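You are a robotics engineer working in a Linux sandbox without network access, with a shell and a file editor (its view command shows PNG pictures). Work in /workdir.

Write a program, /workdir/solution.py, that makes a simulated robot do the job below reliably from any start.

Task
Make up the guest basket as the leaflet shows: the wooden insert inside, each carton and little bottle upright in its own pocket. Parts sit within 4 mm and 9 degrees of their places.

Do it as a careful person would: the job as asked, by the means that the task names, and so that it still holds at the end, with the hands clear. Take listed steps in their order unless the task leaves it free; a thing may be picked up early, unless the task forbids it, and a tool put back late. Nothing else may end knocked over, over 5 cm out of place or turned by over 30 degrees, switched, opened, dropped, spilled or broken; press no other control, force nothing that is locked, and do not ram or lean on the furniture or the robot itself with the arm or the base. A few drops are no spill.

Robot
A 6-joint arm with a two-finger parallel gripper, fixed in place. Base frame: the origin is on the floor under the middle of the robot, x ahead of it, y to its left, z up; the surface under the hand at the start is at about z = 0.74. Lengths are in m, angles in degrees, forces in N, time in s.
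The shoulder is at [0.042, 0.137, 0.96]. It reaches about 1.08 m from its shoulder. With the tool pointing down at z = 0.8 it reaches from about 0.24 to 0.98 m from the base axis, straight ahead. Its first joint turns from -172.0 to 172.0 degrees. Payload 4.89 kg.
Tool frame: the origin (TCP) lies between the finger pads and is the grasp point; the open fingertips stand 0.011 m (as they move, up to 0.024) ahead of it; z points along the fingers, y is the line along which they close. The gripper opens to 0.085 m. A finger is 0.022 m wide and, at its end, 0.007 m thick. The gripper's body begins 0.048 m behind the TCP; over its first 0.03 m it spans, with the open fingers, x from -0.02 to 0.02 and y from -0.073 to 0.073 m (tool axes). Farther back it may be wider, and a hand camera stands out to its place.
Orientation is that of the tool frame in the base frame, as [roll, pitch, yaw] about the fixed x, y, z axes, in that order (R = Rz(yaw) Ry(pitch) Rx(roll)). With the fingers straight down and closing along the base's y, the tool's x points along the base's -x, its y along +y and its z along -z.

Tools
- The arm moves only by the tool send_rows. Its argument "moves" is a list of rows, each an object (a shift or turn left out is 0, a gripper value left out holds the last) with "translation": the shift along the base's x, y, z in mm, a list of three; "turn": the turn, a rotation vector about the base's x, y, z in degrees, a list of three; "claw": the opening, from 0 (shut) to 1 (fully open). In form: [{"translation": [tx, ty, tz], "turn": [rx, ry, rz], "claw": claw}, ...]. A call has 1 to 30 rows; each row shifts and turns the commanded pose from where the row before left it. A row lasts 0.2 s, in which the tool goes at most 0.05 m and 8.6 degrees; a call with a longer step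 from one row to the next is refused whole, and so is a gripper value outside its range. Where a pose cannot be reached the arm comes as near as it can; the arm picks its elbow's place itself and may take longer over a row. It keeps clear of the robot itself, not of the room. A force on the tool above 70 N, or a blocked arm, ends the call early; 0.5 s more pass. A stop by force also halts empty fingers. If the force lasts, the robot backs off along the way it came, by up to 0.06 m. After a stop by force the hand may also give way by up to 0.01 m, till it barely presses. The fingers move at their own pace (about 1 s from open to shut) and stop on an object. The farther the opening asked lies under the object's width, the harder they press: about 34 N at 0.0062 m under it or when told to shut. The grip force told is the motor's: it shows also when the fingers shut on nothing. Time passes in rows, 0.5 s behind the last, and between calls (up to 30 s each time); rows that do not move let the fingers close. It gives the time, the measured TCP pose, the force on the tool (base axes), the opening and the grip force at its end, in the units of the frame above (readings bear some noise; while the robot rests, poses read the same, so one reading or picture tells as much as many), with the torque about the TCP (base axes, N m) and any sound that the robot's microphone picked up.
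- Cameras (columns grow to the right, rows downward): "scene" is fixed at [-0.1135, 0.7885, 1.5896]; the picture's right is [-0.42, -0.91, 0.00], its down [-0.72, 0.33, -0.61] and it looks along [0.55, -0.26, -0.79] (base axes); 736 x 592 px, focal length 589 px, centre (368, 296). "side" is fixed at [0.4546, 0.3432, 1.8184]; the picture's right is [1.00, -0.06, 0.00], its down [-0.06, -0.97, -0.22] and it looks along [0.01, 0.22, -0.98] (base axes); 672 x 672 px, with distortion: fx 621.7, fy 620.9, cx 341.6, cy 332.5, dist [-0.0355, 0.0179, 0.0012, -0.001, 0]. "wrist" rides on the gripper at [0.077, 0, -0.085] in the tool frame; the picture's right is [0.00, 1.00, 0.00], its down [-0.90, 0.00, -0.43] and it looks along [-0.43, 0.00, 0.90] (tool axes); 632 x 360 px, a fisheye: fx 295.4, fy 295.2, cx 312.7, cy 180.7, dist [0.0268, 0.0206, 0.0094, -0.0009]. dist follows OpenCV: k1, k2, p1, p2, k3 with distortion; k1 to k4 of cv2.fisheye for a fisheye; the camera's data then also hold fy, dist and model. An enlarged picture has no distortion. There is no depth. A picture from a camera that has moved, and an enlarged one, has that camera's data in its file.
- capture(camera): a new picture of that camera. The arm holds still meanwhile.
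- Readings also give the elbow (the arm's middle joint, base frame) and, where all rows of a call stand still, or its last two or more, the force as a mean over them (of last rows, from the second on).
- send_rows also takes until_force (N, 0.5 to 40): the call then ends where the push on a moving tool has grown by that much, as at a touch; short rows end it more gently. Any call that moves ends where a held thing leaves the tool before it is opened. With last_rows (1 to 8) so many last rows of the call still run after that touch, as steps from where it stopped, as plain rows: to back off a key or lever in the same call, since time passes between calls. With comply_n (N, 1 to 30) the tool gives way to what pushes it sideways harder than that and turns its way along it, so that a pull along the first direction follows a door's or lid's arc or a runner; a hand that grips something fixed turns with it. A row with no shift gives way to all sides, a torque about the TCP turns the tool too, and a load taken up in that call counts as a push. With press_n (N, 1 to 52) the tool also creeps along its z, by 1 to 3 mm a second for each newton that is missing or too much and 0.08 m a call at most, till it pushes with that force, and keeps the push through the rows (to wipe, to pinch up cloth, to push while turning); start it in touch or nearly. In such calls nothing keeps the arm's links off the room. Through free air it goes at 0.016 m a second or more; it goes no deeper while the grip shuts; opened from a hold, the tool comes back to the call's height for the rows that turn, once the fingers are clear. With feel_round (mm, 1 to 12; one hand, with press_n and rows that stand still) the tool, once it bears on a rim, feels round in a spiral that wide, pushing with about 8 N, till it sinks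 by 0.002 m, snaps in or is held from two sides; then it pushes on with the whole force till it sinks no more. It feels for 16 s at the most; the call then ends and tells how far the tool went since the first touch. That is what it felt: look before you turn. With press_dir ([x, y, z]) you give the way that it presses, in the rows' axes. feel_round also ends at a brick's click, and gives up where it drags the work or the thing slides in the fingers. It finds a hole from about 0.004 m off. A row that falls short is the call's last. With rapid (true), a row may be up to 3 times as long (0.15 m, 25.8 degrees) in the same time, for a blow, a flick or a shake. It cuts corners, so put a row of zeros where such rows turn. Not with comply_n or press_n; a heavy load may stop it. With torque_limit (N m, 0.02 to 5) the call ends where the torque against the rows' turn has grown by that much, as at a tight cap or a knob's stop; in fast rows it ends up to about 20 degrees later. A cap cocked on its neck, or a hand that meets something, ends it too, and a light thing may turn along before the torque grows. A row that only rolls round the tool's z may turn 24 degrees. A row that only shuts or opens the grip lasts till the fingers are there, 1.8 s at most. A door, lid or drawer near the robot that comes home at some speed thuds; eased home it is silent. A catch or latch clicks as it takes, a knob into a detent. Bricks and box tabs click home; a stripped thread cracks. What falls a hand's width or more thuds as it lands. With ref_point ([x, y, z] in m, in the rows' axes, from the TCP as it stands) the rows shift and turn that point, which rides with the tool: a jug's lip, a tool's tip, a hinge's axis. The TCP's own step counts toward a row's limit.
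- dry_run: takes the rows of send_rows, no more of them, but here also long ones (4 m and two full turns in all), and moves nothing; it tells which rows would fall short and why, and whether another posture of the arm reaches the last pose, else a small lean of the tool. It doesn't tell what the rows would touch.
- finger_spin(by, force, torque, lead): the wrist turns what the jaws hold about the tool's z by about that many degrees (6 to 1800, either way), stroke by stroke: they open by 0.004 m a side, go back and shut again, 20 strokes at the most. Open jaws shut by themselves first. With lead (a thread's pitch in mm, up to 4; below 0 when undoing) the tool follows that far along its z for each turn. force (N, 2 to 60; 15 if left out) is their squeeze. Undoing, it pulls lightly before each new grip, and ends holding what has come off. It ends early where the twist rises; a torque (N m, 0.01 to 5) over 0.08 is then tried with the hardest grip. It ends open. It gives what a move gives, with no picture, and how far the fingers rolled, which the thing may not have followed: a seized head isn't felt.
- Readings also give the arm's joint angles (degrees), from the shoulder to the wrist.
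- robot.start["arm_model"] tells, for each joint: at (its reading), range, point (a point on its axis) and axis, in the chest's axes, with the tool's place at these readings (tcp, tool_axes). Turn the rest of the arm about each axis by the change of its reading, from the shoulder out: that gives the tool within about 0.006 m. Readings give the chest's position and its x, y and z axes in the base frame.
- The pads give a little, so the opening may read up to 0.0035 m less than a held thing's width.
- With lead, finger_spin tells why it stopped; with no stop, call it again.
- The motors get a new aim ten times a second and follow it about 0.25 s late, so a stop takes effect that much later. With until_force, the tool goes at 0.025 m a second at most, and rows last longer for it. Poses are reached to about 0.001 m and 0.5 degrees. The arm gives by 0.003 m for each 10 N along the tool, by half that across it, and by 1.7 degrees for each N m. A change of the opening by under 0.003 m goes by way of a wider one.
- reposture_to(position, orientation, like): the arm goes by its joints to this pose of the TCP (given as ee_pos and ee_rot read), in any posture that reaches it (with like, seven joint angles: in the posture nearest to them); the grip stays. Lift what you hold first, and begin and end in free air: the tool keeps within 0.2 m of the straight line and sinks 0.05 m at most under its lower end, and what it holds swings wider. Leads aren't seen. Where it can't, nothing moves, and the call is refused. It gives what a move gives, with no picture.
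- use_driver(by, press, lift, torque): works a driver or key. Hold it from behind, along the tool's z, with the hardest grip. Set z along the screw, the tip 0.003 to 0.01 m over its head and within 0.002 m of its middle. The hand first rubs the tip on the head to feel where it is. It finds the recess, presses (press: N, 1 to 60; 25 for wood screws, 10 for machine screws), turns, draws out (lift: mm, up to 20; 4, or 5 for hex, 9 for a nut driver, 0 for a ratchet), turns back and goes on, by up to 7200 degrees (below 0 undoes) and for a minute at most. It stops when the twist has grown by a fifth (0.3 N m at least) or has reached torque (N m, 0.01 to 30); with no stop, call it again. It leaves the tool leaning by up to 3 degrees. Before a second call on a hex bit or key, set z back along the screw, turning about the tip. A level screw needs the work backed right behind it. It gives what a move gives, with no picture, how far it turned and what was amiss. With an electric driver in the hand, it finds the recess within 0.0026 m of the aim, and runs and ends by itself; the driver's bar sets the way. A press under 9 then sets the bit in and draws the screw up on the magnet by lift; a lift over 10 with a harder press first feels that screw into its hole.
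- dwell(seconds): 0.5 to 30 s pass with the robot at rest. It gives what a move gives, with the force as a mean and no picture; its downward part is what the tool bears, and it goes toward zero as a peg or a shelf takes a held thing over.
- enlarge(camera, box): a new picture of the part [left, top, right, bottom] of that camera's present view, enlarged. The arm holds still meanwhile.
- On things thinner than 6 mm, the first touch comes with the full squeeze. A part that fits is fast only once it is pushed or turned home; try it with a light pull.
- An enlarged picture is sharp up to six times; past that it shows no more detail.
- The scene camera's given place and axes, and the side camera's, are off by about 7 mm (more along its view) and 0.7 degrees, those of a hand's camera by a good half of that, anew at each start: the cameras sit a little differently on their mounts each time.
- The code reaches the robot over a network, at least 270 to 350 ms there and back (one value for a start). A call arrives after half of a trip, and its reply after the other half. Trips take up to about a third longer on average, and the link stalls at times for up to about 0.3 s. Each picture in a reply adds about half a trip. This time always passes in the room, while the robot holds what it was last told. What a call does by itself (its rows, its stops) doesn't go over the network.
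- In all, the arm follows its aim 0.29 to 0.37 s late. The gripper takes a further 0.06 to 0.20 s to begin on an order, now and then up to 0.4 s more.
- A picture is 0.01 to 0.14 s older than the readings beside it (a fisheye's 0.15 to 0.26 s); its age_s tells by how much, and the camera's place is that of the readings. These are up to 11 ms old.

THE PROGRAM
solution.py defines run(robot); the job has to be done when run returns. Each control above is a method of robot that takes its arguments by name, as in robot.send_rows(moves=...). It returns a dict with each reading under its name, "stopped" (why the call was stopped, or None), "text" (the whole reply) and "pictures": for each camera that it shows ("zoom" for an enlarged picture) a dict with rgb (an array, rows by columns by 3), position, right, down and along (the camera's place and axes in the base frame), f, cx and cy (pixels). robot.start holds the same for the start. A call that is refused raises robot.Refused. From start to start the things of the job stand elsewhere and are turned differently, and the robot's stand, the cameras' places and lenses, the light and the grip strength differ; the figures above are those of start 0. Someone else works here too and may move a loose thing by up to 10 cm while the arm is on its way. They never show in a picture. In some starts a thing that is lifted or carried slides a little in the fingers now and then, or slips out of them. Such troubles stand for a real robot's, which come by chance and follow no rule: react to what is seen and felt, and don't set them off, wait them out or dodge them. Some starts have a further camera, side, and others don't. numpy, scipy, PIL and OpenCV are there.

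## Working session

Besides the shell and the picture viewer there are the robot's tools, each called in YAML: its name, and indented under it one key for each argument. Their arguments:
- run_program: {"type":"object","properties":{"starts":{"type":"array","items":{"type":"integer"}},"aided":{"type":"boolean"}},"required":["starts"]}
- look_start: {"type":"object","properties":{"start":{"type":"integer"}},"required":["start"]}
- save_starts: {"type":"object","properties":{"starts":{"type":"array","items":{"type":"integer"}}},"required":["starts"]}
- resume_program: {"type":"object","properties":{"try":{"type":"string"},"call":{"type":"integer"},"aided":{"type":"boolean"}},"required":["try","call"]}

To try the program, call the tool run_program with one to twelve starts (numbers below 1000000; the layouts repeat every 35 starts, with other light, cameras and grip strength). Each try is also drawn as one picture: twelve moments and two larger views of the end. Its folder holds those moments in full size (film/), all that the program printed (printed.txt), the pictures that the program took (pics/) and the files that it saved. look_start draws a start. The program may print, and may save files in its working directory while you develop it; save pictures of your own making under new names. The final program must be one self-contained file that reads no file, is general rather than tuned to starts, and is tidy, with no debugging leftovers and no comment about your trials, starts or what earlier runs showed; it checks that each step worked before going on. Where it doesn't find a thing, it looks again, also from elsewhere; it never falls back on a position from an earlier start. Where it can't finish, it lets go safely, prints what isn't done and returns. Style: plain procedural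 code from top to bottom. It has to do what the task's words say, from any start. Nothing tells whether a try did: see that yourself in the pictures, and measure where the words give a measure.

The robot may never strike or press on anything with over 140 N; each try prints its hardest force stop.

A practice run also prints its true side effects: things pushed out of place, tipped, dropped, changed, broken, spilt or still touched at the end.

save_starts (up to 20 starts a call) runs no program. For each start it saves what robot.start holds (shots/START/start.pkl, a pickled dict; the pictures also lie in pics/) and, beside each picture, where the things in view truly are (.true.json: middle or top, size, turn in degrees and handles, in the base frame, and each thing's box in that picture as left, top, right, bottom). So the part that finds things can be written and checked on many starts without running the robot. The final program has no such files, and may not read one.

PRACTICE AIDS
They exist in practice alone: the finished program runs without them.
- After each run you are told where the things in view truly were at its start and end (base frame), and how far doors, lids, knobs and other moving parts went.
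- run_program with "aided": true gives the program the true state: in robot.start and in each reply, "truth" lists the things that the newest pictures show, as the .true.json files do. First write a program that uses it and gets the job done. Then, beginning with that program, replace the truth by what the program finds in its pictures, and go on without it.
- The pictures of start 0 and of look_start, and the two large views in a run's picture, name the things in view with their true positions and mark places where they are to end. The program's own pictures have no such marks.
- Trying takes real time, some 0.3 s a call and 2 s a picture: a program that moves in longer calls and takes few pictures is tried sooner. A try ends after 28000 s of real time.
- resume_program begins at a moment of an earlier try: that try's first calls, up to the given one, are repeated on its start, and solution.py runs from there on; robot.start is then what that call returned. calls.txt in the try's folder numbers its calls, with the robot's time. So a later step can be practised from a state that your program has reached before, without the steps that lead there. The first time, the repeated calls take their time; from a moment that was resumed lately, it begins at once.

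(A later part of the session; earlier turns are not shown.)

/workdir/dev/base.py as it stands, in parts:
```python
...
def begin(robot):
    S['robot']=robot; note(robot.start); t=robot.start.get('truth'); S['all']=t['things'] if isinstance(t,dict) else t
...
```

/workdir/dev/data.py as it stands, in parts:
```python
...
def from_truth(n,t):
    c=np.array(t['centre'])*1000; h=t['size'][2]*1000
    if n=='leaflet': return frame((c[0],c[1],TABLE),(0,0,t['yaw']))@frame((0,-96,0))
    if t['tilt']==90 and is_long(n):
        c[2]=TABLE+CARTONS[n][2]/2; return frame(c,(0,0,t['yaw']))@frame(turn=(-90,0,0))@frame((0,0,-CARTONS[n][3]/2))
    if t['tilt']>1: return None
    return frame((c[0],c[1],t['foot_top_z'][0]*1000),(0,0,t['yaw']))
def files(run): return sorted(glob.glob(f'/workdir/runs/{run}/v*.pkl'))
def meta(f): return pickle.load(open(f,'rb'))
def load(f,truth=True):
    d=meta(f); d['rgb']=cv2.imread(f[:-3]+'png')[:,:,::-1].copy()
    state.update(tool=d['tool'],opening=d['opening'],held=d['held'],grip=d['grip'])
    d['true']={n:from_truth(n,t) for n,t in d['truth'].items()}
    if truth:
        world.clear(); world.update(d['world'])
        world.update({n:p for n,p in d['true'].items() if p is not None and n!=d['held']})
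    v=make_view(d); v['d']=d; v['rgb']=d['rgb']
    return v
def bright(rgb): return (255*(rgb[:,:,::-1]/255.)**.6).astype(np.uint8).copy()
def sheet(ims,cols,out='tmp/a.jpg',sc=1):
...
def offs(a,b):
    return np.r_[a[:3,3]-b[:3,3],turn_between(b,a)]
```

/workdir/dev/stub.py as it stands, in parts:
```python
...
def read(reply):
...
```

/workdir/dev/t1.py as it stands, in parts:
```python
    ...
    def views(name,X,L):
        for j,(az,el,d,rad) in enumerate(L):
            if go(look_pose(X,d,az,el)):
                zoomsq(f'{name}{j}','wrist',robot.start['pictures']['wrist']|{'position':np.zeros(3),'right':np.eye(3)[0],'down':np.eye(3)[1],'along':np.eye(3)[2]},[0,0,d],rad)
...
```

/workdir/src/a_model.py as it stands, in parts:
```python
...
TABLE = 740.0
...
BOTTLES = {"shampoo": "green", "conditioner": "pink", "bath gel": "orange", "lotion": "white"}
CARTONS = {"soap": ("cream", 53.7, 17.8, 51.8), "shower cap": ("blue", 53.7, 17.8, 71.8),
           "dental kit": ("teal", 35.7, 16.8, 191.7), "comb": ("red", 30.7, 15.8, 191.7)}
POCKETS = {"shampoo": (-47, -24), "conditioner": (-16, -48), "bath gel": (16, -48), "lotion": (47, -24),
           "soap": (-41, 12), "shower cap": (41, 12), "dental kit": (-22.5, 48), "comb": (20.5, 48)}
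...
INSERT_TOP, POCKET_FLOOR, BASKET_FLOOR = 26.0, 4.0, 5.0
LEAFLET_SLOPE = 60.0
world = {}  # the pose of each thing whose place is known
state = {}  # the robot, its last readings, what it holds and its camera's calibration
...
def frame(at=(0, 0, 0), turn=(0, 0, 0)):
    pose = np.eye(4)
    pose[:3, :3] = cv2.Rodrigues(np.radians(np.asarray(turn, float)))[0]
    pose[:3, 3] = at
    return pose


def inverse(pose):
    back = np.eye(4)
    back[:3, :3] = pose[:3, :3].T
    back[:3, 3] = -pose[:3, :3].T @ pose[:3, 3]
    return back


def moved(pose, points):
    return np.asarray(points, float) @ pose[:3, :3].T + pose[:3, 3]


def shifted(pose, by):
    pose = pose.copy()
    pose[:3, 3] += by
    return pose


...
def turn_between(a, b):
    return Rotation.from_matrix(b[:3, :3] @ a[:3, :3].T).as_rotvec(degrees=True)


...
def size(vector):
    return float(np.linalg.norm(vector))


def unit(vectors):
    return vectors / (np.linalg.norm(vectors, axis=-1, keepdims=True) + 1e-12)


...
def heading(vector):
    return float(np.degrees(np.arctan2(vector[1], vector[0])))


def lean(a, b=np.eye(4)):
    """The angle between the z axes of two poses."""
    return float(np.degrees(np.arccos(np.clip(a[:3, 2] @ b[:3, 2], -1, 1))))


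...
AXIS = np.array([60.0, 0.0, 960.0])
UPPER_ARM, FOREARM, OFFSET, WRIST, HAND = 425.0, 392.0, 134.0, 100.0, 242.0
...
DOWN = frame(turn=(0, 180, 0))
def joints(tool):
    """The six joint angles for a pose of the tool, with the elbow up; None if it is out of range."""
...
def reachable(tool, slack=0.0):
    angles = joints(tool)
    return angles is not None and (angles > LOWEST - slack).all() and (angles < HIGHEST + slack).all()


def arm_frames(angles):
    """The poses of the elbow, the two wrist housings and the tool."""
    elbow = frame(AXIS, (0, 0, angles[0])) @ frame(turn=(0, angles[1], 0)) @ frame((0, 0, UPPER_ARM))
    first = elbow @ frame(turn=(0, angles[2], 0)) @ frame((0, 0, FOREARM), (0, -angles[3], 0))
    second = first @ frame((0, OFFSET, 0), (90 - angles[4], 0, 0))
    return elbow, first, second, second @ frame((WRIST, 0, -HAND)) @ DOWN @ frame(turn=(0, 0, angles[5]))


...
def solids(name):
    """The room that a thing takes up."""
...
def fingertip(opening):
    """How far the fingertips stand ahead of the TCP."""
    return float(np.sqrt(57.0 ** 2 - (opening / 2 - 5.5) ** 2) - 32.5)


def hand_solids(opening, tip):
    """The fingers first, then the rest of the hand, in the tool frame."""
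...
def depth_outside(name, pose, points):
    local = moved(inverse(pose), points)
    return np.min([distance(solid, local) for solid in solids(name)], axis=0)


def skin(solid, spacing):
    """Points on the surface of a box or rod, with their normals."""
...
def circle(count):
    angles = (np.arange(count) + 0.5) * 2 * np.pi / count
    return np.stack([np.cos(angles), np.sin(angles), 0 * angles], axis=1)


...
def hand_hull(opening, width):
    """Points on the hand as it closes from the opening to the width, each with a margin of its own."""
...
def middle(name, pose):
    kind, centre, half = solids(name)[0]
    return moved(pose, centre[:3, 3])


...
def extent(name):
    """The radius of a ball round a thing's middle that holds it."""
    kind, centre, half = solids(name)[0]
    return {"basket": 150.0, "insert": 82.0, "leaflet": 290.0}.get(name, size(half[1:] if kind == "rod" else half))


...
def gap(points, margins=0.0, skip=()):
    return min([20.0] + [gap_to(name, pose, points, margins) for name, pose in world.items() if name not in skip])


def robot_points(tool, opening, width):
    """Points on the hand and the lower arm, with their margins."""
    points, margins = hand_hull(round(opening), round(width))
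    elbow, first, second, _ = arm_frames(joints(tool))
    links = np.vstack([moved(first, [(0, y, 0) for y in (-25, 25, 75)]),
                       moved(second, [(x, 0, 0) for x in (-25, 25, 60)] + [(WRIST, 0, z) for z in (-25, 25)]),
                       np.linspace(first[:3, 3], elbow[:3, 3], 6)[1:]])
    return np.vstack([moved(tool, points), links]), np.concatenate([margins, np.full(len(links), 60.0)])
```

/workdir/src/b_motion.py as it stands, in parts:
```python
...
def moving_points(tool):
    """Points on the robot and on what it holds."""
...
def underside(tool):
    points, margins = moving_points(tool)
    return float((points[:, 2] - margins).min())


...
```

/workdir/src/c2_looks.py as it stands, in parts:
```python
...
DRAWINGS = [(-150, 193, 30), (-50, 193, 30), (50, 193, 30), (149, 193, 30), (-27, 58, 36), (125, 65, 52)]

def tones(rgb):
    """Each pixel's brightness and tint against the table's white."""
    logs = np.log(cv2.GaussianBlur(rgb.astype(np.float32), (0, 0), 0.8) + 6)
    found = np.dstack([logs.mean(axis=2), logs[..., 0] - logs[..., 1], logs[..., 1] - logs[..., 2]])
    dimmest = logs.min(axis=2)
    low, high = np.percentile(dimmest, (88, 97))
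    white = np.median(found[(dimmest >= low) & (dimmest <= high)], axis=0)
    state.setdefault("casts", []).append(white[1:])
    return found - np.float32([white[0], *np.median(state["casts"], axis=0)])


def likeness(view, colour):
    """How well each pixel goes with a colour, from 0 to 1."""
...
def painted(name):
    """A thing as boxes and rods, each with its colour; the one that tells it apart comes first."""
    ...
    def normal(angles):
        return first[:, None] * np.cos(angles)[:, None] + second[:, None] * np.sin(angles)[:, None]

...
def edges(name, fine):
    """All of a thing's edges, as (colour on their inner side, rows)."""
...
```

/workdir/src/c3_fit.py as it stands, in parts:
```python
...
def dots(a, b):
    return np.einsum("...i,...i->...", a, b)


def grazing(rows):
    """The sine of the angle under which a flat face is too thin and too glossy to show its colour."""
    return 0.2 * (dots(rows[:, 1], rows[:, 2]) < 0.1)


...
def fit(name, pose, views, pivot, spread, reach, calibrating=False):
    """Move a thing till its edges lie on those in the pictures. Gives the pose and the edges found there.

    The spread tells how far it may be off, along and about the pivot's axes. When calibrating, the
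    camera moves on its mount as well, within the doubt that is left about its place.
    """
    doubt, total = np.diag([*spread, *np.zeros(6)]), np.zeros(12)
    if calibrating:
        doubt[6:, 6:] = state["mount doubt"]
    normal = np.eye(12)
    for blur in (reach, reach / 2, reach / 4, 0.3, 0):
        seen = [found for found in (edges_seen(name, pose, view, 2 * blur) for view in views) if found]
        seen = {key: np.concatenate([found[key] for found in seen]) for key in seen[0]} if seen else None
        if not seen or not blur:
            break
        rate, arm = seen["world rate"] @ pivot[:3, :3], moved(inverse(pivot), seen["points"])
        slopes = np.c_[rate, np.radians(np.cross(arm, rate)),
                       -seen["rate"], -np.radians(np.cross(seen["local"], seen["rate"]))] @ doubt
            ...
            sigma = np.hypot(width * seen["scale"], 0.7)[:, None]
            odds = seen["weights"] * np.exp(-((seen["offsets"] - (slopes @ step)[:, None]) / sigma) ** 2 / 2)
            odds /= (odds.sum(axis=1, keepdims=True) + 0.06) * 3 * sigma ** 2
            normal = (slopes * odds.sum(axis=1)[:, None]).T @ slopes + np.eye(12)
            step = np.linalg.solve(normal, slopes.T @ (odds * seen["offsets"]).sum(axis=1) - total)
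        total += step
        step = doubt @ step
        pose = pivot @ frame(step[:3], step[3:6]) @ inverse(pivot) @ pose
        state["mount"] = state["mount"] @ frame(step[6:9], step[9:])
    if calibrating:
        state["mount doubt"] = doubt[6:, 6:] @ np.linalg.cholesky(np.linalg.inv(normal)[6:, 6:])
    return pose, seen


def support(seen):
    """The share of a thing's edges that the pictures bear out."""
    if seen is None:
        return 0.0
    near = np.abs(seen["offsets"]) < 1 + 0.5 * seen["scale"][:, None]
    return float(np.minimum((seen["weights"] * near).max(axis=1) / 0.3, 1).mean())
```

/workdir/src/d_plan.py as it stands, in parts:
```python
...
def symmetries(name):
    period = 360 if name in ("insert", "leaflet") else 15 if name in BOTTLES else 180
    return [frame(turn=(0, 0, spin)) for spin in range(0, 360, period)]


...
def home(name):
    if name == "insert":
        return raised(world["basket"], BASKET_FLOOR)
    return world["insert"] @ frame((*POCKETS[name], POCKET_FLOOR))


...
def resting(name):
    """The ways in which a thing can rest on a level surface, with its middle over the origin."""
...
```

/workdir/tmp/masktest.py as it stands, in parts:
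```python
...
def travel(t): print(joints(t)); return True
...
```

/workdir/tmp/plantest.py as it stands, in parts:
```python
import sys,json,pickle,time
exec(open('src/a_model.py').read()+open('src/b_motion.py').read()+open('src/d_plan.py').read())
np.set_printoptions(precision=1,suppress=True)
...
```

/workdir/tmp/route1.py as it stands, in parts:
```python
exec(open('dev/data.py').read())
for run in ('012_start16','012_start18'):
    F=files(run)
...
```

View /workdir/tmp/b.jpg

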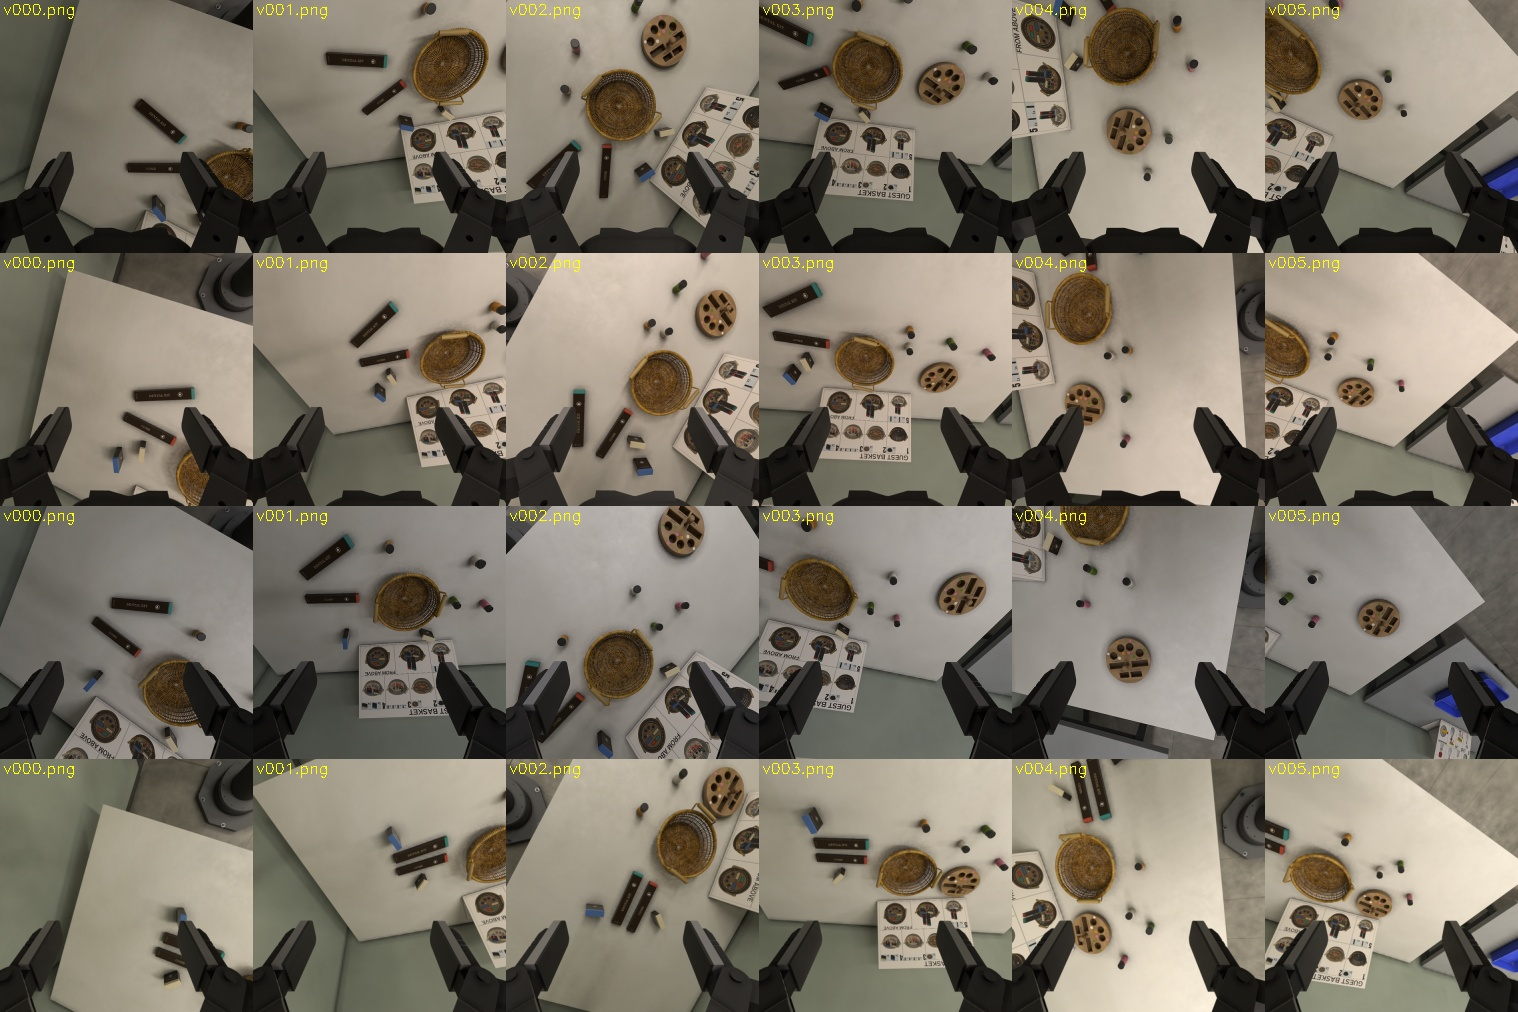

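```bash
cd /workdir; export OMP_NUM_THREADS=1 OPENBLAS_NUM_THREADS=1; mkdir -p old; cp -r src old/src_v1
cat > src/c_camera.py <<'E'


# ---------------------------------------------------------------- the cameras

MOUNT = frame((77, 0, -84.5), (0, -25.5, 0)) @ frame(turn=(0, 0, 90))  # the hand's camera, as built
MOUNT_DOUBTS = {"wrist": np.diag([4, 4, 4, 0.4, 0.4, 0.4]), "scene": np.diag([10, 10, 15, 0.8, 0.8, 0.8])}


def given_pose(picture):
    pose = frame(np.array(picture["position"]) * 1000)
    pose[:3, :3] = Rotation.from_matrix(np.stack([picture[axis] for axis in ("right", "down", "along")], 1)).as_matrix()
    return pose


def enlarged(source, centre, half):
    rows, columns = state["robot"].start["pictures"][source]["rgb"].shape[:2]
    half = int(min(half, rows // 2))
    x, y = (int(value) for value in np.clip(centre, half, (columns - half, rows - half)))
    reply = state["robot"].enlarge(camera=source, box=[x - half, y - half, x + half, y + half])
    return make_view(source, reply["pictures"]["zoom"])


def wrist_view():
    rows, columns = state["robot"].start["pictures"]["wrist"]["rgb"].shape[:2]
    return enlarged("wrist", (columns / 2, rows / 2), rows)


def scene_view(points=None):
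    """The scene camera's picture: all of it, or enlarged round these points."""
    if points is None:
        return make_view("scene", state["robot"].capture(camera="scene")["pictures"]["scene"])
    whole = state["robot"].start["pictures"]["scene"]
    lens = {"f": whole["f"], "centre": np.array([whole["cx"], whole["cy"]])}
    pixels = pixels_of(lens, moved(inverse(state["mounts"]["scene"]), points))
    return enlarged("scene", (pixels.min(axis=0) + pixels.max(axis=0)) / 2, max(62, np.ptp(pixels, axis=0).max() / 2 + 15))


def make_view(source, picture):
    view = {"source": source, "tool": state["tool"], "held": state["held"], "f": picture["f"],
            "centre": np.array([picture["cx"], picture["cy"]]) - 0.5, "tones": tones(source, picture["rgb"]),
            "soft": cv2.GaussianBlur(picture["rgb"].astype(np.float32), (0, 0), 0.7)}
    view["clear"] = clear_of_robot(view, picture["rgb"].shape[:2])
    return view


def camera(view):
    mount = state["mounts"][view["source"]]
    return view["tool"] @ mount if view["source"] == "wrist" else mount


def pixels_of(view, local):
    return local[..., :2] / np.maximum(local[..., 2:], 5.0) * view["f"] + view["centre"]


def project(view, points):
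    return pixels_of(view, moved(inverse(camera(view)), points))


def clear_of_robot(view, shape):
    """The part of a picture that the robot doesn't cover."""
    mask = np.ones(shape, np.uint8)
    parts = [moved(view["tool"], skin(solid, 8)[0]) for solid in hand_solids(state["opening"], fingertip(state["opening"]))]
    if view["source"] == "wrist":
        parts = parts[:11]
    elif joints(view["tool"]) is not None:
        ring = 65 * circle(16) @ camera(view)[:3, :3].T
        parts += [centre + ring for centre in arm_points(view["tool"])]
    for points in parts:
        local = moved(inverse(camera(view)), points)
        if (local[:, 2] > 20).any():
            cv2.fillConvexPoly(mask, cv2.convexHull(np.round(pixels_of(view, local[local[:, 2] > 20])).astype(np.int32)), 0)
    mask[[0, -1]] = mask[:, [0, -1]] = 0
    return cv2.erode(mask, np.ones((7, 7), np.uint8))


def lookup(image, pixels):
    rows, columns = image.shape[:2]
    spots = np.round(pixels).astype(int)
    return image[np.clip(spots[..., 1], 0, rows - 1), np.clip(spots[..., 0], 0, columns - 1)]


def in_sight(view, points, skip=()):
    """Which points lie in the picture with nothing known in front of them."""
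    seen = lookup(view["clear"], project(view, points)) > 0
    things = dict(world, **({view["held"]: view["tool"] @ state["grip"]} if view["held"] else {}))
    ways = unit(camera(view)[:3, 3] - points)
    for name, pose in things.items():
        passing = np.linalg.norm(np.cross(middle(name, pose) - points, ways), axis=1) < extent(name)
        tested = np.flatnonzero(seen & passing)
        if name in skip or not len(tested):
            continue
        rays = points[tested, None] + ways[tested, None] * np.arange(2, 260, 5.0)[:, None]
        seen[tested] = depth_outside(name, pose, rays.reshape(-1, 3)).reshape(len(tested), -1).min(axis=1) > -0.3
    return seen


def aimed(point, azimuth, elevation, range_=0.0, roll=0.0):
    """The tool's pose that has the hand's camera look at a point, from the given direction and range."""
    eye = frame(point, (0, 0, azimuth)) @ frame(turn=(0, elevation - 90, 0)) @ frame((0, 0, range_))
    return eye @ DOWN @ frame(turn=(0, 0, 90 + roll)) @ inverse(MOUNT)


def look(points, range_, earlier=()):
    """The earlier views and one more, from a clear place unlike theirs that shows most of these points."""
    centre, now = points.mean(axis=0), joints(state["tool"])
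    trial = {"source": "wrist", "tool": state["tool"], "held": None, "f": 110.0, "centre": np.array([75.0, 75.0])}
    trial["clear"] = clear_of_robot(trial, (150, 150))
    options = []
    for turn, elevation, farther in product(range(-150, 151, 30), (82, 68, 54), (0, 1)):
        tool = aimed(centre, heading(centre - AXIS) + turn, elevation, range_ + 90 * farther)
        if not reachable(tool) or underside(tool) < TABLE + 25 or gap(*moving_points(tool)) < 15:
            continue
        alike = sum(max(0, 1 - size(turn_between(tool, view["tool"])) / 70) for view in earlier)
        hidden = 1 - in_sight(dict(trial, tool=tool), points).mean()
        effort = np.abs(joints(tool) - now).max() / 400 + abs(joints(tool)[5]) / 900
        options.append((2 * hidden + alike + effort + abs(elevation - 68) / 200 + farther / 2, len(options), tool))
    for _, _, tool in sorted(options)[:8]:
        if travel(tool):
            return [*earlier, wrist_view()]
    return list(earlier)
E
python3 - <<'E'
s=open('src/a_model.py').read()
a=s.index('def robot_points')
s=s[:a]+'''def arm_points(tool):
    """Points along the middle of the arm."""
    elbow, first, second, _ = arm_frames(joints(tool))
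    return np.vstack([moved(first, [(0, y, 0) for y in (-25, 25, 75)]),
                      moved(second, [(x, 0, 0) for x in (-25, 25, 60)] + [(WRIST, 0, z) for z in (-25, 25)]),
                      np.linspace(first[:3, 3], elbow[:3, 3], 8)[1:]])


def robot_points(tool, opening, width):
    """Points on the hand and the arm, with their margins."""
    (points, margins), links = hand_hull(round(opening), round(width)), arm_points(tool)
    return np.vstack([moved(tool, points), links]), np.concatenate([margins, np.full(len(links), 60.0)])
'''
open('src/a_model.py','w').write(s)
s=open('src/c2_looks.py').read()
s=s.replace('def tones(rgb):','def tones(source, rgb):')
s=s.replace('''    state.setdefault("casts", []).append(white[1:])
    return found - np.float32([white[0], *np.median(state["casts"], axis=0)])''','''    state["casts"][source].append(white[1:])
    return found - np.float32([white[0], *np.median(state["casts"][source], axis=0)])''')
open('src/c2_looks.py','w').write(s)
s=open('src/c3_fit.py').read()
s=s.replace('''    if calibrating:
        doubt[6:, 6:] = state["mount doubt"]
''','''    source = views[0]["source"]
    if calibrating:
        doubt[6:, 6:] = state["doubts"][source]
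''')
s=s.replace('''state["mount"] = state["mount"] @ frame''','''state["mounts"][source] = state["mounts"][source] @ frame''')
s=s.replace('''        state["mount doubt"] = doubt''','''        state["doubts"][source] = doubt''')
s=s.replace('''camera moves on its mount as well,''','''one camera that took the pictures moves on its mount as well,''')
open('src/c3_fit.py','w').write(s)
E
cat > src/c4_find.py <<'E'


# ---------------------------------------------------------------- finding things

LEVEL, LOOSE, GRIPPED = np.array([1, 1, 0, 0, 0, 1]), np.ones(6), np.array([1, 0.1, 1, 0.1, 1.5, 0.1])
PLAUSIBLE, CONVINCING = 0.5, 0.66  # ratings


def scores(name, poses, views):
    """How well the colours in the pictures go with each of many poses; for one alone, hidden parts are left out."""
    inset, total = 3.0 * max(1, extent(name) / 100), 0
    for colour, rows in edges(name, False):
        points, face, beyond, outward, _ = rows.astype(np.float32).transpose(1, 0, 2)
        gain, count = np.zeros((2, len(poses)))
        for view in views:
            local = (inverse(camera(view)) @ poses).astype(np.float32)
            eyes = -np.einsum("nij,ni->nj", local[:, :3, :3], local[:, :3, 3])
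            least = np.linalg.norm(eyes, axis=1)[:, None] * grazing(rows)
            owner, row = np.nonzero((eyes @ face.T - dots(points, face) > least) &
                                    (eyes @ beyond.T - dots(points, beyond) <= least))
            places = (local[:, :3, :3] @ points.T + local[:, :3, 3:])[owner, :, row]
            across = (local[:, :3, :3] @ outward.T)[owner, :, row]
            across -= places * (dots(across, places) / dots(places, places))[:, None]
            inner, outer = (pixels_of(view, places + side * unit(across)) for side in (-inset, inset))
            shown = lookup(view["clear"], inner) * (places[:, 2] > 20)
            if len(poses) == 1:
                shown = shown * in_sight(view, moved(camera(view), places), skip=(name,))
            step = lookup(view["tones"], inner) - lookup(view["tones"], outer)
            match = lookup(likeness(view, colour), inner) * (1 - 0.4 * lookup(likeness(view, colour), outer))
            gain += np.bincount(owner, shown * match * (1 - 0.02 / (dots(step, step) + 0.025)), len(poses))
            count += np.bincount(owner, shown, len(poses))
        total += np.sqrt((gain + 1) / (count + 4))
    return (total / len(edges(name, False))) ** 2


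def best_first(name, poses, views):
    marks = [scores(name, poses[first:first + 1000], views) for first in range(0, len(poses), 1000)]
    return poses[np.argsort(-np.concatenate(marks))]


def frames(shifts, turns):
    poses = np.tile(np.eye(4), (len(turns), 1, 1))
    poses[:, :3, :3] = Rotation.from_rotvec(turns, degrees=True).as_matrix()
    poses[:, :3, 3] = shifts
    return poses


def climb(name, poses, views, spread, pivot=None):
    """Improve each pose by trying others near it. Gives them best first."""
    random = np.random.default_rng(0)
    pivots = np.array([frame(middle(name, pose)) if pivot is None else pivot for pose in poses])
    for scale in np.geomspace(1, 0.25, 7):
        steps = random.normal(size=(10 * np.count_nonzero(spread), 6)) * spread * scale
        steps[0] = 0
        tried = pivots[:, None] @ frames(steps[:, :3], steps[:, 3:]) @ (np.linalg.inv(pivots) @ poses)[:, None]
        marks = scores(name, tried.reshape(-1, 4, 4), views).reshape(len(poses), -1)
        poses = tried[np.arange(len(poses)), marks.argmax(axis=1)]
    return poses[np.argsort(-marks.max(axis=1))]


def landmarks(name):
    """The patches by which a thing is spotted: colour, middle and radius."""
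    if name == "basket":
        return [("cane", np.array([0, 0, 25.0]), 100.0)]
    if name == "leaflet":
        x, y, radius = DRAWINGS[-1]
        return [("print", moved(frame(turn=(LEAFLET_SLOPE, 0, 0)), (x, y, 0)), radius)]
    return [(colour, centre[:3, 3], np.sort(half)[1:].mean()) for (_, centre, half), colour in painted(name)
            if colour not in ("white", "dark")]


def spots(view, colour, radius):
    """The directions in which a picture shows patches of this colour and size."""
    eye = camera(view)
    radius *= view["f"] * max(0.5, -eye[2, 2]) / max(80, eye[2, 3] - TABLE - 30)
    shrink = max(1, radius / 5)
    image = likeness(view, colour).astype(np.float32) * view["clear"]
    image = cv2.resize(image, None, fx=1 / shrink, fy=1 / shrink, interpolation=cv2.INTER_AREA)
    near, far = (cv2.GaussianBlur(image, (0, 0), part * radius / shrink) for part in (0.5, 1.5))
    blobs = near - 0.8 * far
    rows, columns = np.nonzero((blobs >= cv2.dilate(blobs, np.ones((5, 5)))) & (blobs > 0.08))
    best = np.argsort(-blobs[rows, columns])[:16]
    pixels = (np.c_[columns, rows][best] + 0.5) * shrink - 0.5
    return np.c_[(pixels - view["centre"]) / view["f"], np.ones(len(best))] @ eye[:3, :3].T


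def at_heights(view, ray, heights):
    eye = camera(view)[:3, 3]
    return eye + ray * ((heights - eye[2]) / min(ray[2], -1e-3))[:, None]


def mismatch(name, a, b):
    """How far two poses of a thing are apart, its symmetries aside: (mm, degrees)."""
    turn = lean(a, b) if name in BOTTLES else min(size(turn_between(a @ spin, b)) for spin in symmetries(name))
    return size(middle(name, a) - middle(name, b)), turn


def distinct(name, poses, count, within):
    chosen, turn = [], np.degrees(1.5 * within / min(extent(name), 60))
    for pose in poses[:40 * count]:
        if len(chosen) < count and not any(np.less(mismatch(name, pose, other), (within, turn)).all() for other in chosen):
            chosen.append(pose)
    return np.array(chosen)


def possible(name, poses):
    """Those of many poses that have a thing within reach, over the table and not inside another."""
    _, centre, half = solids(name)[0]
    middles = (poses @ centre)[:, :3, 3]
    fine = np.hypot(middles[:, 0] - AXIS[0], middles[:, 1]) < 1400
    if name == "insert" and "basket" in world:
        fine &= depth_outside("basket", world["basket"], poses[:, :3, 3]) > -3
    if name in POCKETS:
        fine &= middles[:, 2] - np.abs(poses[:, 2, 2]) * half[2] > TABLE - 5
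        for other in set(world) - {name}:
            fine &= depth_outside(other, world[other], middles) > (0 if other == "insert" else half.min() - 3)
    return poses[fine]


def level_guesses(name, views):
    """Poses, standing or lying on the table, that put one of a thing's landmarks on a like patch in a picture."""
    stances = np.array([frame((0, 0, TABLE), (0, 0, spin)) @ rest for rest in resting(name)
                        for spin in range(0, 1 if name in BOTTLES and rest[2, 2] ** 2 > 0.5 else 360,
                                          10 if extent(name) > 60 else 20)])
    found = [np.zeros((0, 4, 4))]
    if name == "insert" and "basket" in world:
        found.append(home(name) @ frames((0, 0, 0), np.outer(np.arange(0, 360, 10), (0, 0, 1))))
    for view, (colour, centre, radius) in product(views, landmarks(name)):
        marks = stances[:, :3, :3] @ centre + stances[:, :3, 3]
        heights, level = np.unique(np.round(marks[:, 2]), return_inverse=True)
        for ray in spots(view, colour, radius):
            places, poses = at_heights(view, ray, heights), stances.copy()
            poses[:, :2, 3] += (places[level] - marks)[:, :2]
            found.append(poses[in_sight(view, places, skip=(name,))[level]])
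    return np.vstack(found)


def loose_guesses(name, views):
    """Poses turned every way, with a landmark at a place where several pictures show its colour."""
    found = [np.zeros((0, 4, 4))]
    turned = frames((0, 0, 0), Rotation.random(150 if name in BOTTLES else 2500, 0).as_rotvec(degrees=True))
    for colour, centre, radius in landmarks(name):
        heights = TABLE + np.arange(8, 100 + extent(name), 6)
        places = [at_heights(view, ray, heights) for view in views for ray in spots(view, colour, radius)]
        if not places:
            continue
        places, agreed = np.vstack(places), 0
        for view in views:
            patch = moved(camera(view), circle(7) * radius / 2) - camera(view)[:3, 3]
            match = lookup(likeness(view, colour), project(view, places[:, None] + patch)).mean(axis=1)
            agreed += np.where(in_sight(view, places, skip=(name,)), match - 0.3, 0)
        chosen = []
        for place in places[np.argsort(-agreed)[:300]]:
            if len(chosen) < (12 if name in BOTTLES else 5) and all(size(place - other) > radius * 0.7 for other in chosen):
                chosen.append(place)
                found.append(frame(place) @ turned @ frame(-centre))
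    return np.vstack(found)


def rated(name, pose, views, freedom, reach, pivot=None):
    """A pose fitted to the pictures, how well they bear it out and how much of the thing they show."""
    pose, seen = fit(name, pose, views, frame(middle(name, pose)) if pivot is None else pivot, freedom * reach, reach)
    share = max(seen["share"]) if seen else 0.0
    rating = (0.6 * support(seen) + 0.4 * scores(name, pose[None], views)[0]) * min(1, 0.6 + share)
    return {"pose": pose, "rating": rating, "share": share}


def candidates(name, views, guesses, freedom):
    """The few guesses that go best with the pictures, improved and rated."""
    rough, poses = max(5, extent(name) / 8), possible(name, guesses)
    for _ in range(2 if freedom is LOOSE else 1):
        if not len(poses):
            return []
        poses = distinct(name, best_first(name, poses, views), 14, rough)
        poses = climb(name, poses, views, freedom * (rough, rough, rough, 8, 8, 8))
        if freedom is LOOSE and name not in BOTTLES:
            spins = frames((0, 0, 0), np.outer(np.arange(0, 360, 12), (0, 0, 1)))
            poses = best_first(name, (poses[:5, None] @ spins).reshape(-1, 4, 4), views)
        poses = possible(name, poses)
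    found = [rated(name, pose, views, freedom, rough * 0.7) for pose in distinct(name, poses, 5, rough)]
    return [option for option in found if len(possible(name, option["pose"][None]))]


def is_level(name, pose):
    """Whether a thing rests flat on the table or, the insert, on the basket's floor."""
    heights = (TABLE, TABLE + BASKET_FLOOR) if name == "insert" else (TABLE,)
    return any(np.allclose(pose[2], rest[2] + (0, 0, 0, height), atol=1e-3)
               for rest, height in product(resting(name), heights))


def riders(name):
    """The things that are in the basket or on the insert."""
    if name not in ("basket", "insert") or name not in world:
        return []
    radius = 95 if name == "basket" else 70
    return [other for other in set(world) - {"leaflet", "basket", name}
            if size(moved(inverse(world[name]), middle(other, world[other]))[:2]) < radius]


def observe(name, views):
    """Find a thing in the pictures, first where it is thought to be. True if they show it."""
    options, before = [], world.get(name)
    if before is None and name in POCKETS and "insert" in world:
        options.append(rated(name, home(name), views, LOOSE, 2.5))
    if before is not None:
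        options.append(rated(name, before, views, LEVEL if is_level(name, before) else LOOSE, 4))
        options[0]["rating"] += 0.04
    searches = [(level_guesses, LEVEL)] + [(loose_guesses, LOOSE)] * (name not in ("leaflet", "basket") and len(views) > 1)
    for guesses, freedom in searches:
        if max([0] + [option["rating"] for option in options]) < CONVINCING:
            found = candidates(name, views, guesses(name, views), freedom)
            options += [dict(option, rating=option["rating"] - 0.04 * (freedom is LOOSE)) for option in found]
    best = max(options, key=lambda option: option["rating"], default={"rating": 0})
    note("observe", name, options, best)
    if best["rating"] < PLAUSIBLE:
        return False
    pose = best["pose"]
    if before is not None and name in ("basket", "insert"):
        pose = min((pose @ spin for spin in symmetries(name)), key=lambda spun: size(turn_between(spun, before)))
        for other in riders(name):
            world[other] = pose @ inverse(before) @ world[other]
    world[name] = pose
    return True


def observe_grip(views):
    """Find the held thing, which may have slid and pivoted in the fingers. True if the pictures show it."""
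    name, pose = state["held"], state["tool"] @ state["grip"]
    pivot = state["tool"] @ frame((0, 0, fingertip(state["opening"]) - 12))
    options = [rated(name, pose, views, GRIPPED, 4, pivot)]
    options[0]["rating"] += 0.02
    steps = np.array(list(product(range(-12, 13, 6), [0], range(-6, 19, 6), [0], range(-80, 81, 4), [0])), float)
    tried = pivot @ frames(steps[:, :3], steps[:, 3:]) @ inverse(pivot) @ pose
    tried = climb(name, distinct(name, best_first(name, tried, views), 4, 4), views, np.array([2, 0, 2, 0, 2, 0]), pivot)
    options += [rated(name, start, views, GRIPPED, 3, pivot) for start in distinct(name, tried, 3, 3)]
    if max(option["rating"] for option in options) < CONVINCING:
        tried = climb(name, np.array([option["pose"] for option in options]), views, np.array([3, 2, 3, 12, 6, 12]), pivot)
        options += [rated(name, start, views, LOOSE, 3, pivot) for start in tried[:2]]
        for option in options[-2:]:
            option["rating"] -= 0.06
    best = max(options, key=lambda option: option["rating"])
    note("grip", name, options, best)
    if best["rating"] >= PLAUSIBLE:
        state["grip"] = inverse(state["tool"]) @ best["pose"]
    return best["rating"] >= PLAUSIBLE


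def calibrate(views, names, reach):
    """Correct one camera's place: the hand's by the way things move between views, the other by where they are."""
    riding = views[0]["source"] == "wrist"
    for name in names:
        if name in world and is_level(name, world[name]):
            pose = fit(name, world[name], views, world[name], LEVEL * (5 if riding else 0.3), reach, True)[0]
            world[name] = pose if riding else world[name]


def calibrate_scene(view):
    """Find the scene camera's place from the things that the hand's camera has found."""
    shifts = []
    for name in {"basket", "insert", *CARTONS} & set(world):
        grid = np.array(list(product(range(-40, 41, 5), range(-40, 41, 5), [0])), float)
        shifts.append(scores(name, frames(grid, 0 * grid) @ world[name], [view]))
    if shifts:
        state["mounts"]["scene"] = shifted(state["mounts"]["scene"], -grid[np.sum(shifts, axis=0).argmax()])
    for reach in (8, 3):
        state["doubts"]["scene"] = MOUNT_DOUBTS["scene"]
        calibrate([view], ["insert", "basket", *CARTONS, *BOTTLES], reach)
E
python3 - <<'E'
s=open('/workdir/dev/data.py').read()
a=s.index('def load('); b=s.index('def bright')
s=s[:a]+'''def begin(run):
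    state.update(casts={'wrist':[],'scene':[]},doubts=dict(MOUNT_DOUBTS),held=None); world.clear()
    d=meta(files(run)[0]); m=MOUNT.copy(); m[:3,:3]=(inverse(d['tool'])@given_pose(d))[:3,:3]
    state['mounts']={'wrist':m}
    S=sorted(glob.glob(f'/workdir/runs/{run}/s*.pkl'))
    if S: state['mounts']['scene']=given_pose(meta(S[0]))
def load(f,truth=True):
    d=meta(f); d['rgb']=cv2.imread(f[:-3]+'png')[:,:,::-1].copy()
    state.update(tool=d['tool'],opening=d['opening'],held=d['held'],grip=d['grip'])
    d['true']={n:from_truth(n,t) for n,t in d['truth'].items()}
    if truth:
        world.clear(); world.update(d['world'])
        world.update({n:p for n,p in d['true'].items() if p is not None and n!=d['held']})
    v=make_view(d.get('source','scene' if os.path.basename(f)[0]=='s' else 'wrist'),d); v['d']=d; v['rgb']=d['rgb']
    return v
'''+s[b:]
open('/workdir/dev/data.py','w').write(s)
E
cat > tmp/cal2.py <<'E'
exec(open('dev/data.py').read())
LAST={}
def note(k,n,o,b): LAST[n]=b['rating']
M={}
for r in sys.argv[2:]:
    run='012_start'+r; begin(run); F=files(run); t0=time.time()
    V=[load(f,False) for f in F[:6]]; T={}
    for v in V: T.update(v['d']['true'])
    for n in ('leaflet','basket','insert'): observe(n,V)
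    for reach in (6,3):
        state['doubts']['wrist']=MOUNT_DOUBTS['wrist']; calibrate(V,['insert','basket'],reach)
    for n in ['leaflet',*list(CARTONS)[::-1],*BOTTLES]: observe(n,V)
    state['doubts']['wrist']=MOUNT_DOUBTS['wrist']; calibrate(V,['insert','basket',*CARTONS,*BOTTLES],2)
    for n in T: observe(n,V)
    print(run,'%.0fs'%(time.time()-t0),' '.join('%s %.0f %.1f'%(n[:4],100*LAST[n],mismatch(n,world[n],T[n])[0] if n in world else -1) for n in T))
    m1=state['mounts']['wrist']; print('  doubt',np.linalg.norm(state['doubts']['wrist'],axis=1))
    s=load(F[6].replace('/v0','/s0'),False); s0=state['mounts']['scene']; calibrate_scene(s); s1=state['mounts']['scene']
    print('  scene',offs(inverse(s0)@s1,np.eye(4)),' '.join('%s %.0f'%(n[:4],100*rated(n,world[n],[s],LEVEL*0.01,1)['rating']) for n in T))
    C=[load(f,False) for f in F[6:11]]; C=[v for v in C if 'insert' in v['d']['true'] and size((v['d']['true']['insert']-T['insert'])[:3,3])<2]
    if C:
        p=world['insert']; e=[offs(rated('insert',p,[v],LEVEL,3)['pose'],T['insert'])[:2].round(1).tolist() for v in C]
        state['doubts']['wrist']=state['doubts']['wrist']*3; calibrate(C,['insert'],2)
        print('  close',e,'mount change',offs(inverse(m1)@state['mounts']['wrist'],np.eye(4)))
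    M[run]=dict(mounts={'wrist':m1,'scene':s1},fine=state['mounts']['wrist'],casts=state['casts'],doubts=state['doubts'],leaflet=world.get('leaflet'))
pickle.dump(M,open(sys.argv[1],'wb'))
E
(timeout 570 python3 -u tmp/cal2.py tmp/m1.pkl 5 8 11 14 > tmp/o1.txt 2>&1 & timeout 570 python3 -u tmp/cal2.py tmp/m2.pkl 15 16 17 18 > tmp/o2.txt 2>&1; wait); cat tmp/o1.txt tmp/o2.txt
```

```text
012_start5 14s bask 89 0.5 inse 87 1.6 soap 85 0.5 show 94 0.4 dent 97 2.0 comb 96 0.8 sham 84 0.7 cond 87 0.4 bath 69 0.6 loti 78 0.6
  doubt [0.21 0.27 0.12 0.02 0.02 0.01]
  scene [ 7.67  0.55 -2.27 -0.09 -0.1  -0.07] bask 79 inse 83 soap 88 show 63 dent 87 comb 87 sham 85 cond 85 bath 78 loti 74
Traceback (most recent call last):
  File "/workdir/tmp/cal2.py", line 19, in <module>
    C=[load(f,False) for f in F[6:11]]; C=[v for v in C if 'insert' in v['d']['true'] and size((v['d']['true']['insert']-T['insert'])[:3,3])<2]
                                                                                                ~~~~~~~~~~~~~~~~~~~~~~~~^~~~~~~~~~~~
TypeError: unsupported operand type(s) for -: 'NoneType' and 'float'
012_start15 10s bask 94 0.1 inse 92 1.0 soap 91 0.6 show 93 0.5 dent 92 1.2 comb 96 0.3 sham 82 0.6 cond 90 0.8 bath 74 0.9 loti 80 0.7
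  doubt [0.21 0.32 0.1  0.03 0.02 0.01]
  scene [-4.67  6.69  1.68  0.36 -0.42 -0.03] bask 81 inse 87 soap 64 show 89 dent 88 comb 86 sham 84 cond 80 bath 85 loti 68
  close [[0.2, 0.1], [0.3, 0.7], [0.6, 0.5], [-0.2, 0.0], [0.2, 0.3]] mount change [-0.84 -0.15  0.05 -0.03  0.1  -0.02]
012_start16 12s bask 95 0.8 inse 89 0.2 soap 91 1.0 show 94 0.4 dent 97 1.0 comb 97 0.9 sham 89 0.5 cond 89 0.5 bath 77 0.8 loti 74 0.7
  doubt [0.23 0.38 0.11 0.03 0.02 0.01]
  scene [-1.09  3.42 14.31 -0.74 -0.41  0.33] bask 74 inse 86 soap 6 show 6 dent 79 comb 6 sham 83 cond 80 bath 84 loti 65
  close [[-0.1, 0.1], [-0.0, -0.2], [-0.4, -0.2], [-0.2, 0.4], [-0.2, 0.0]] mount change [ 0.51 -0.4   0.48 -0.05 -0.06  0.01]
012_start17 13s bask 89 0.6 inse 92 0.2 soap 94 0.5 show 90 0.5 dent 98 1.5 comb 98 1.5 sham 90 0.5 cond 91 0.1 bath 71 0.2 loti 77 0.6
  doubt [0.24 0.34 0.12 0.03 0.02 0.01]
  scene [ 8.22 -1.74  6.6  -0.36  0.5   0.73] bask 6 inse 82 soap 6 show 6 dent 6 comb 6 sham 6 cond 78 bath 6 loti 73
  close [[0.5, -0.4], [-0.4, -0.5], [-0.3, -0.2], [0.3, 0.1], [-0.2, 0.0]] mount change [ 0.34  0.4  -0.27  0.03 -0.01 -0.03]
012_start18 12s bask 88 0.5 inse 89 0.3 soap 85 0.5 show 86 0.9 dent 98 0.5 comb 96 0.3 sham 88 0.8 cond 90 0.8 bath 74 0.4 loti 78 0.4
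  doubt [0.22 0.3  0.11 0.03 0.02 0.01]
  scene [11.67  2.61 -6.06  0.04  0.11  0.35] bask 84 inse 85 soap 66 show 89 dent 91 comb 91 sham 82 cond 83 bath 85 loti 74
  close [[-0.1, 0.0], [0.1, -0.5], [-0.3, -0.4], [-0.1, 0.1], [-0.5, -0.2]] mount change [ 0.44 -0.21  0.01 -0.01 -0.04  0.01]
```

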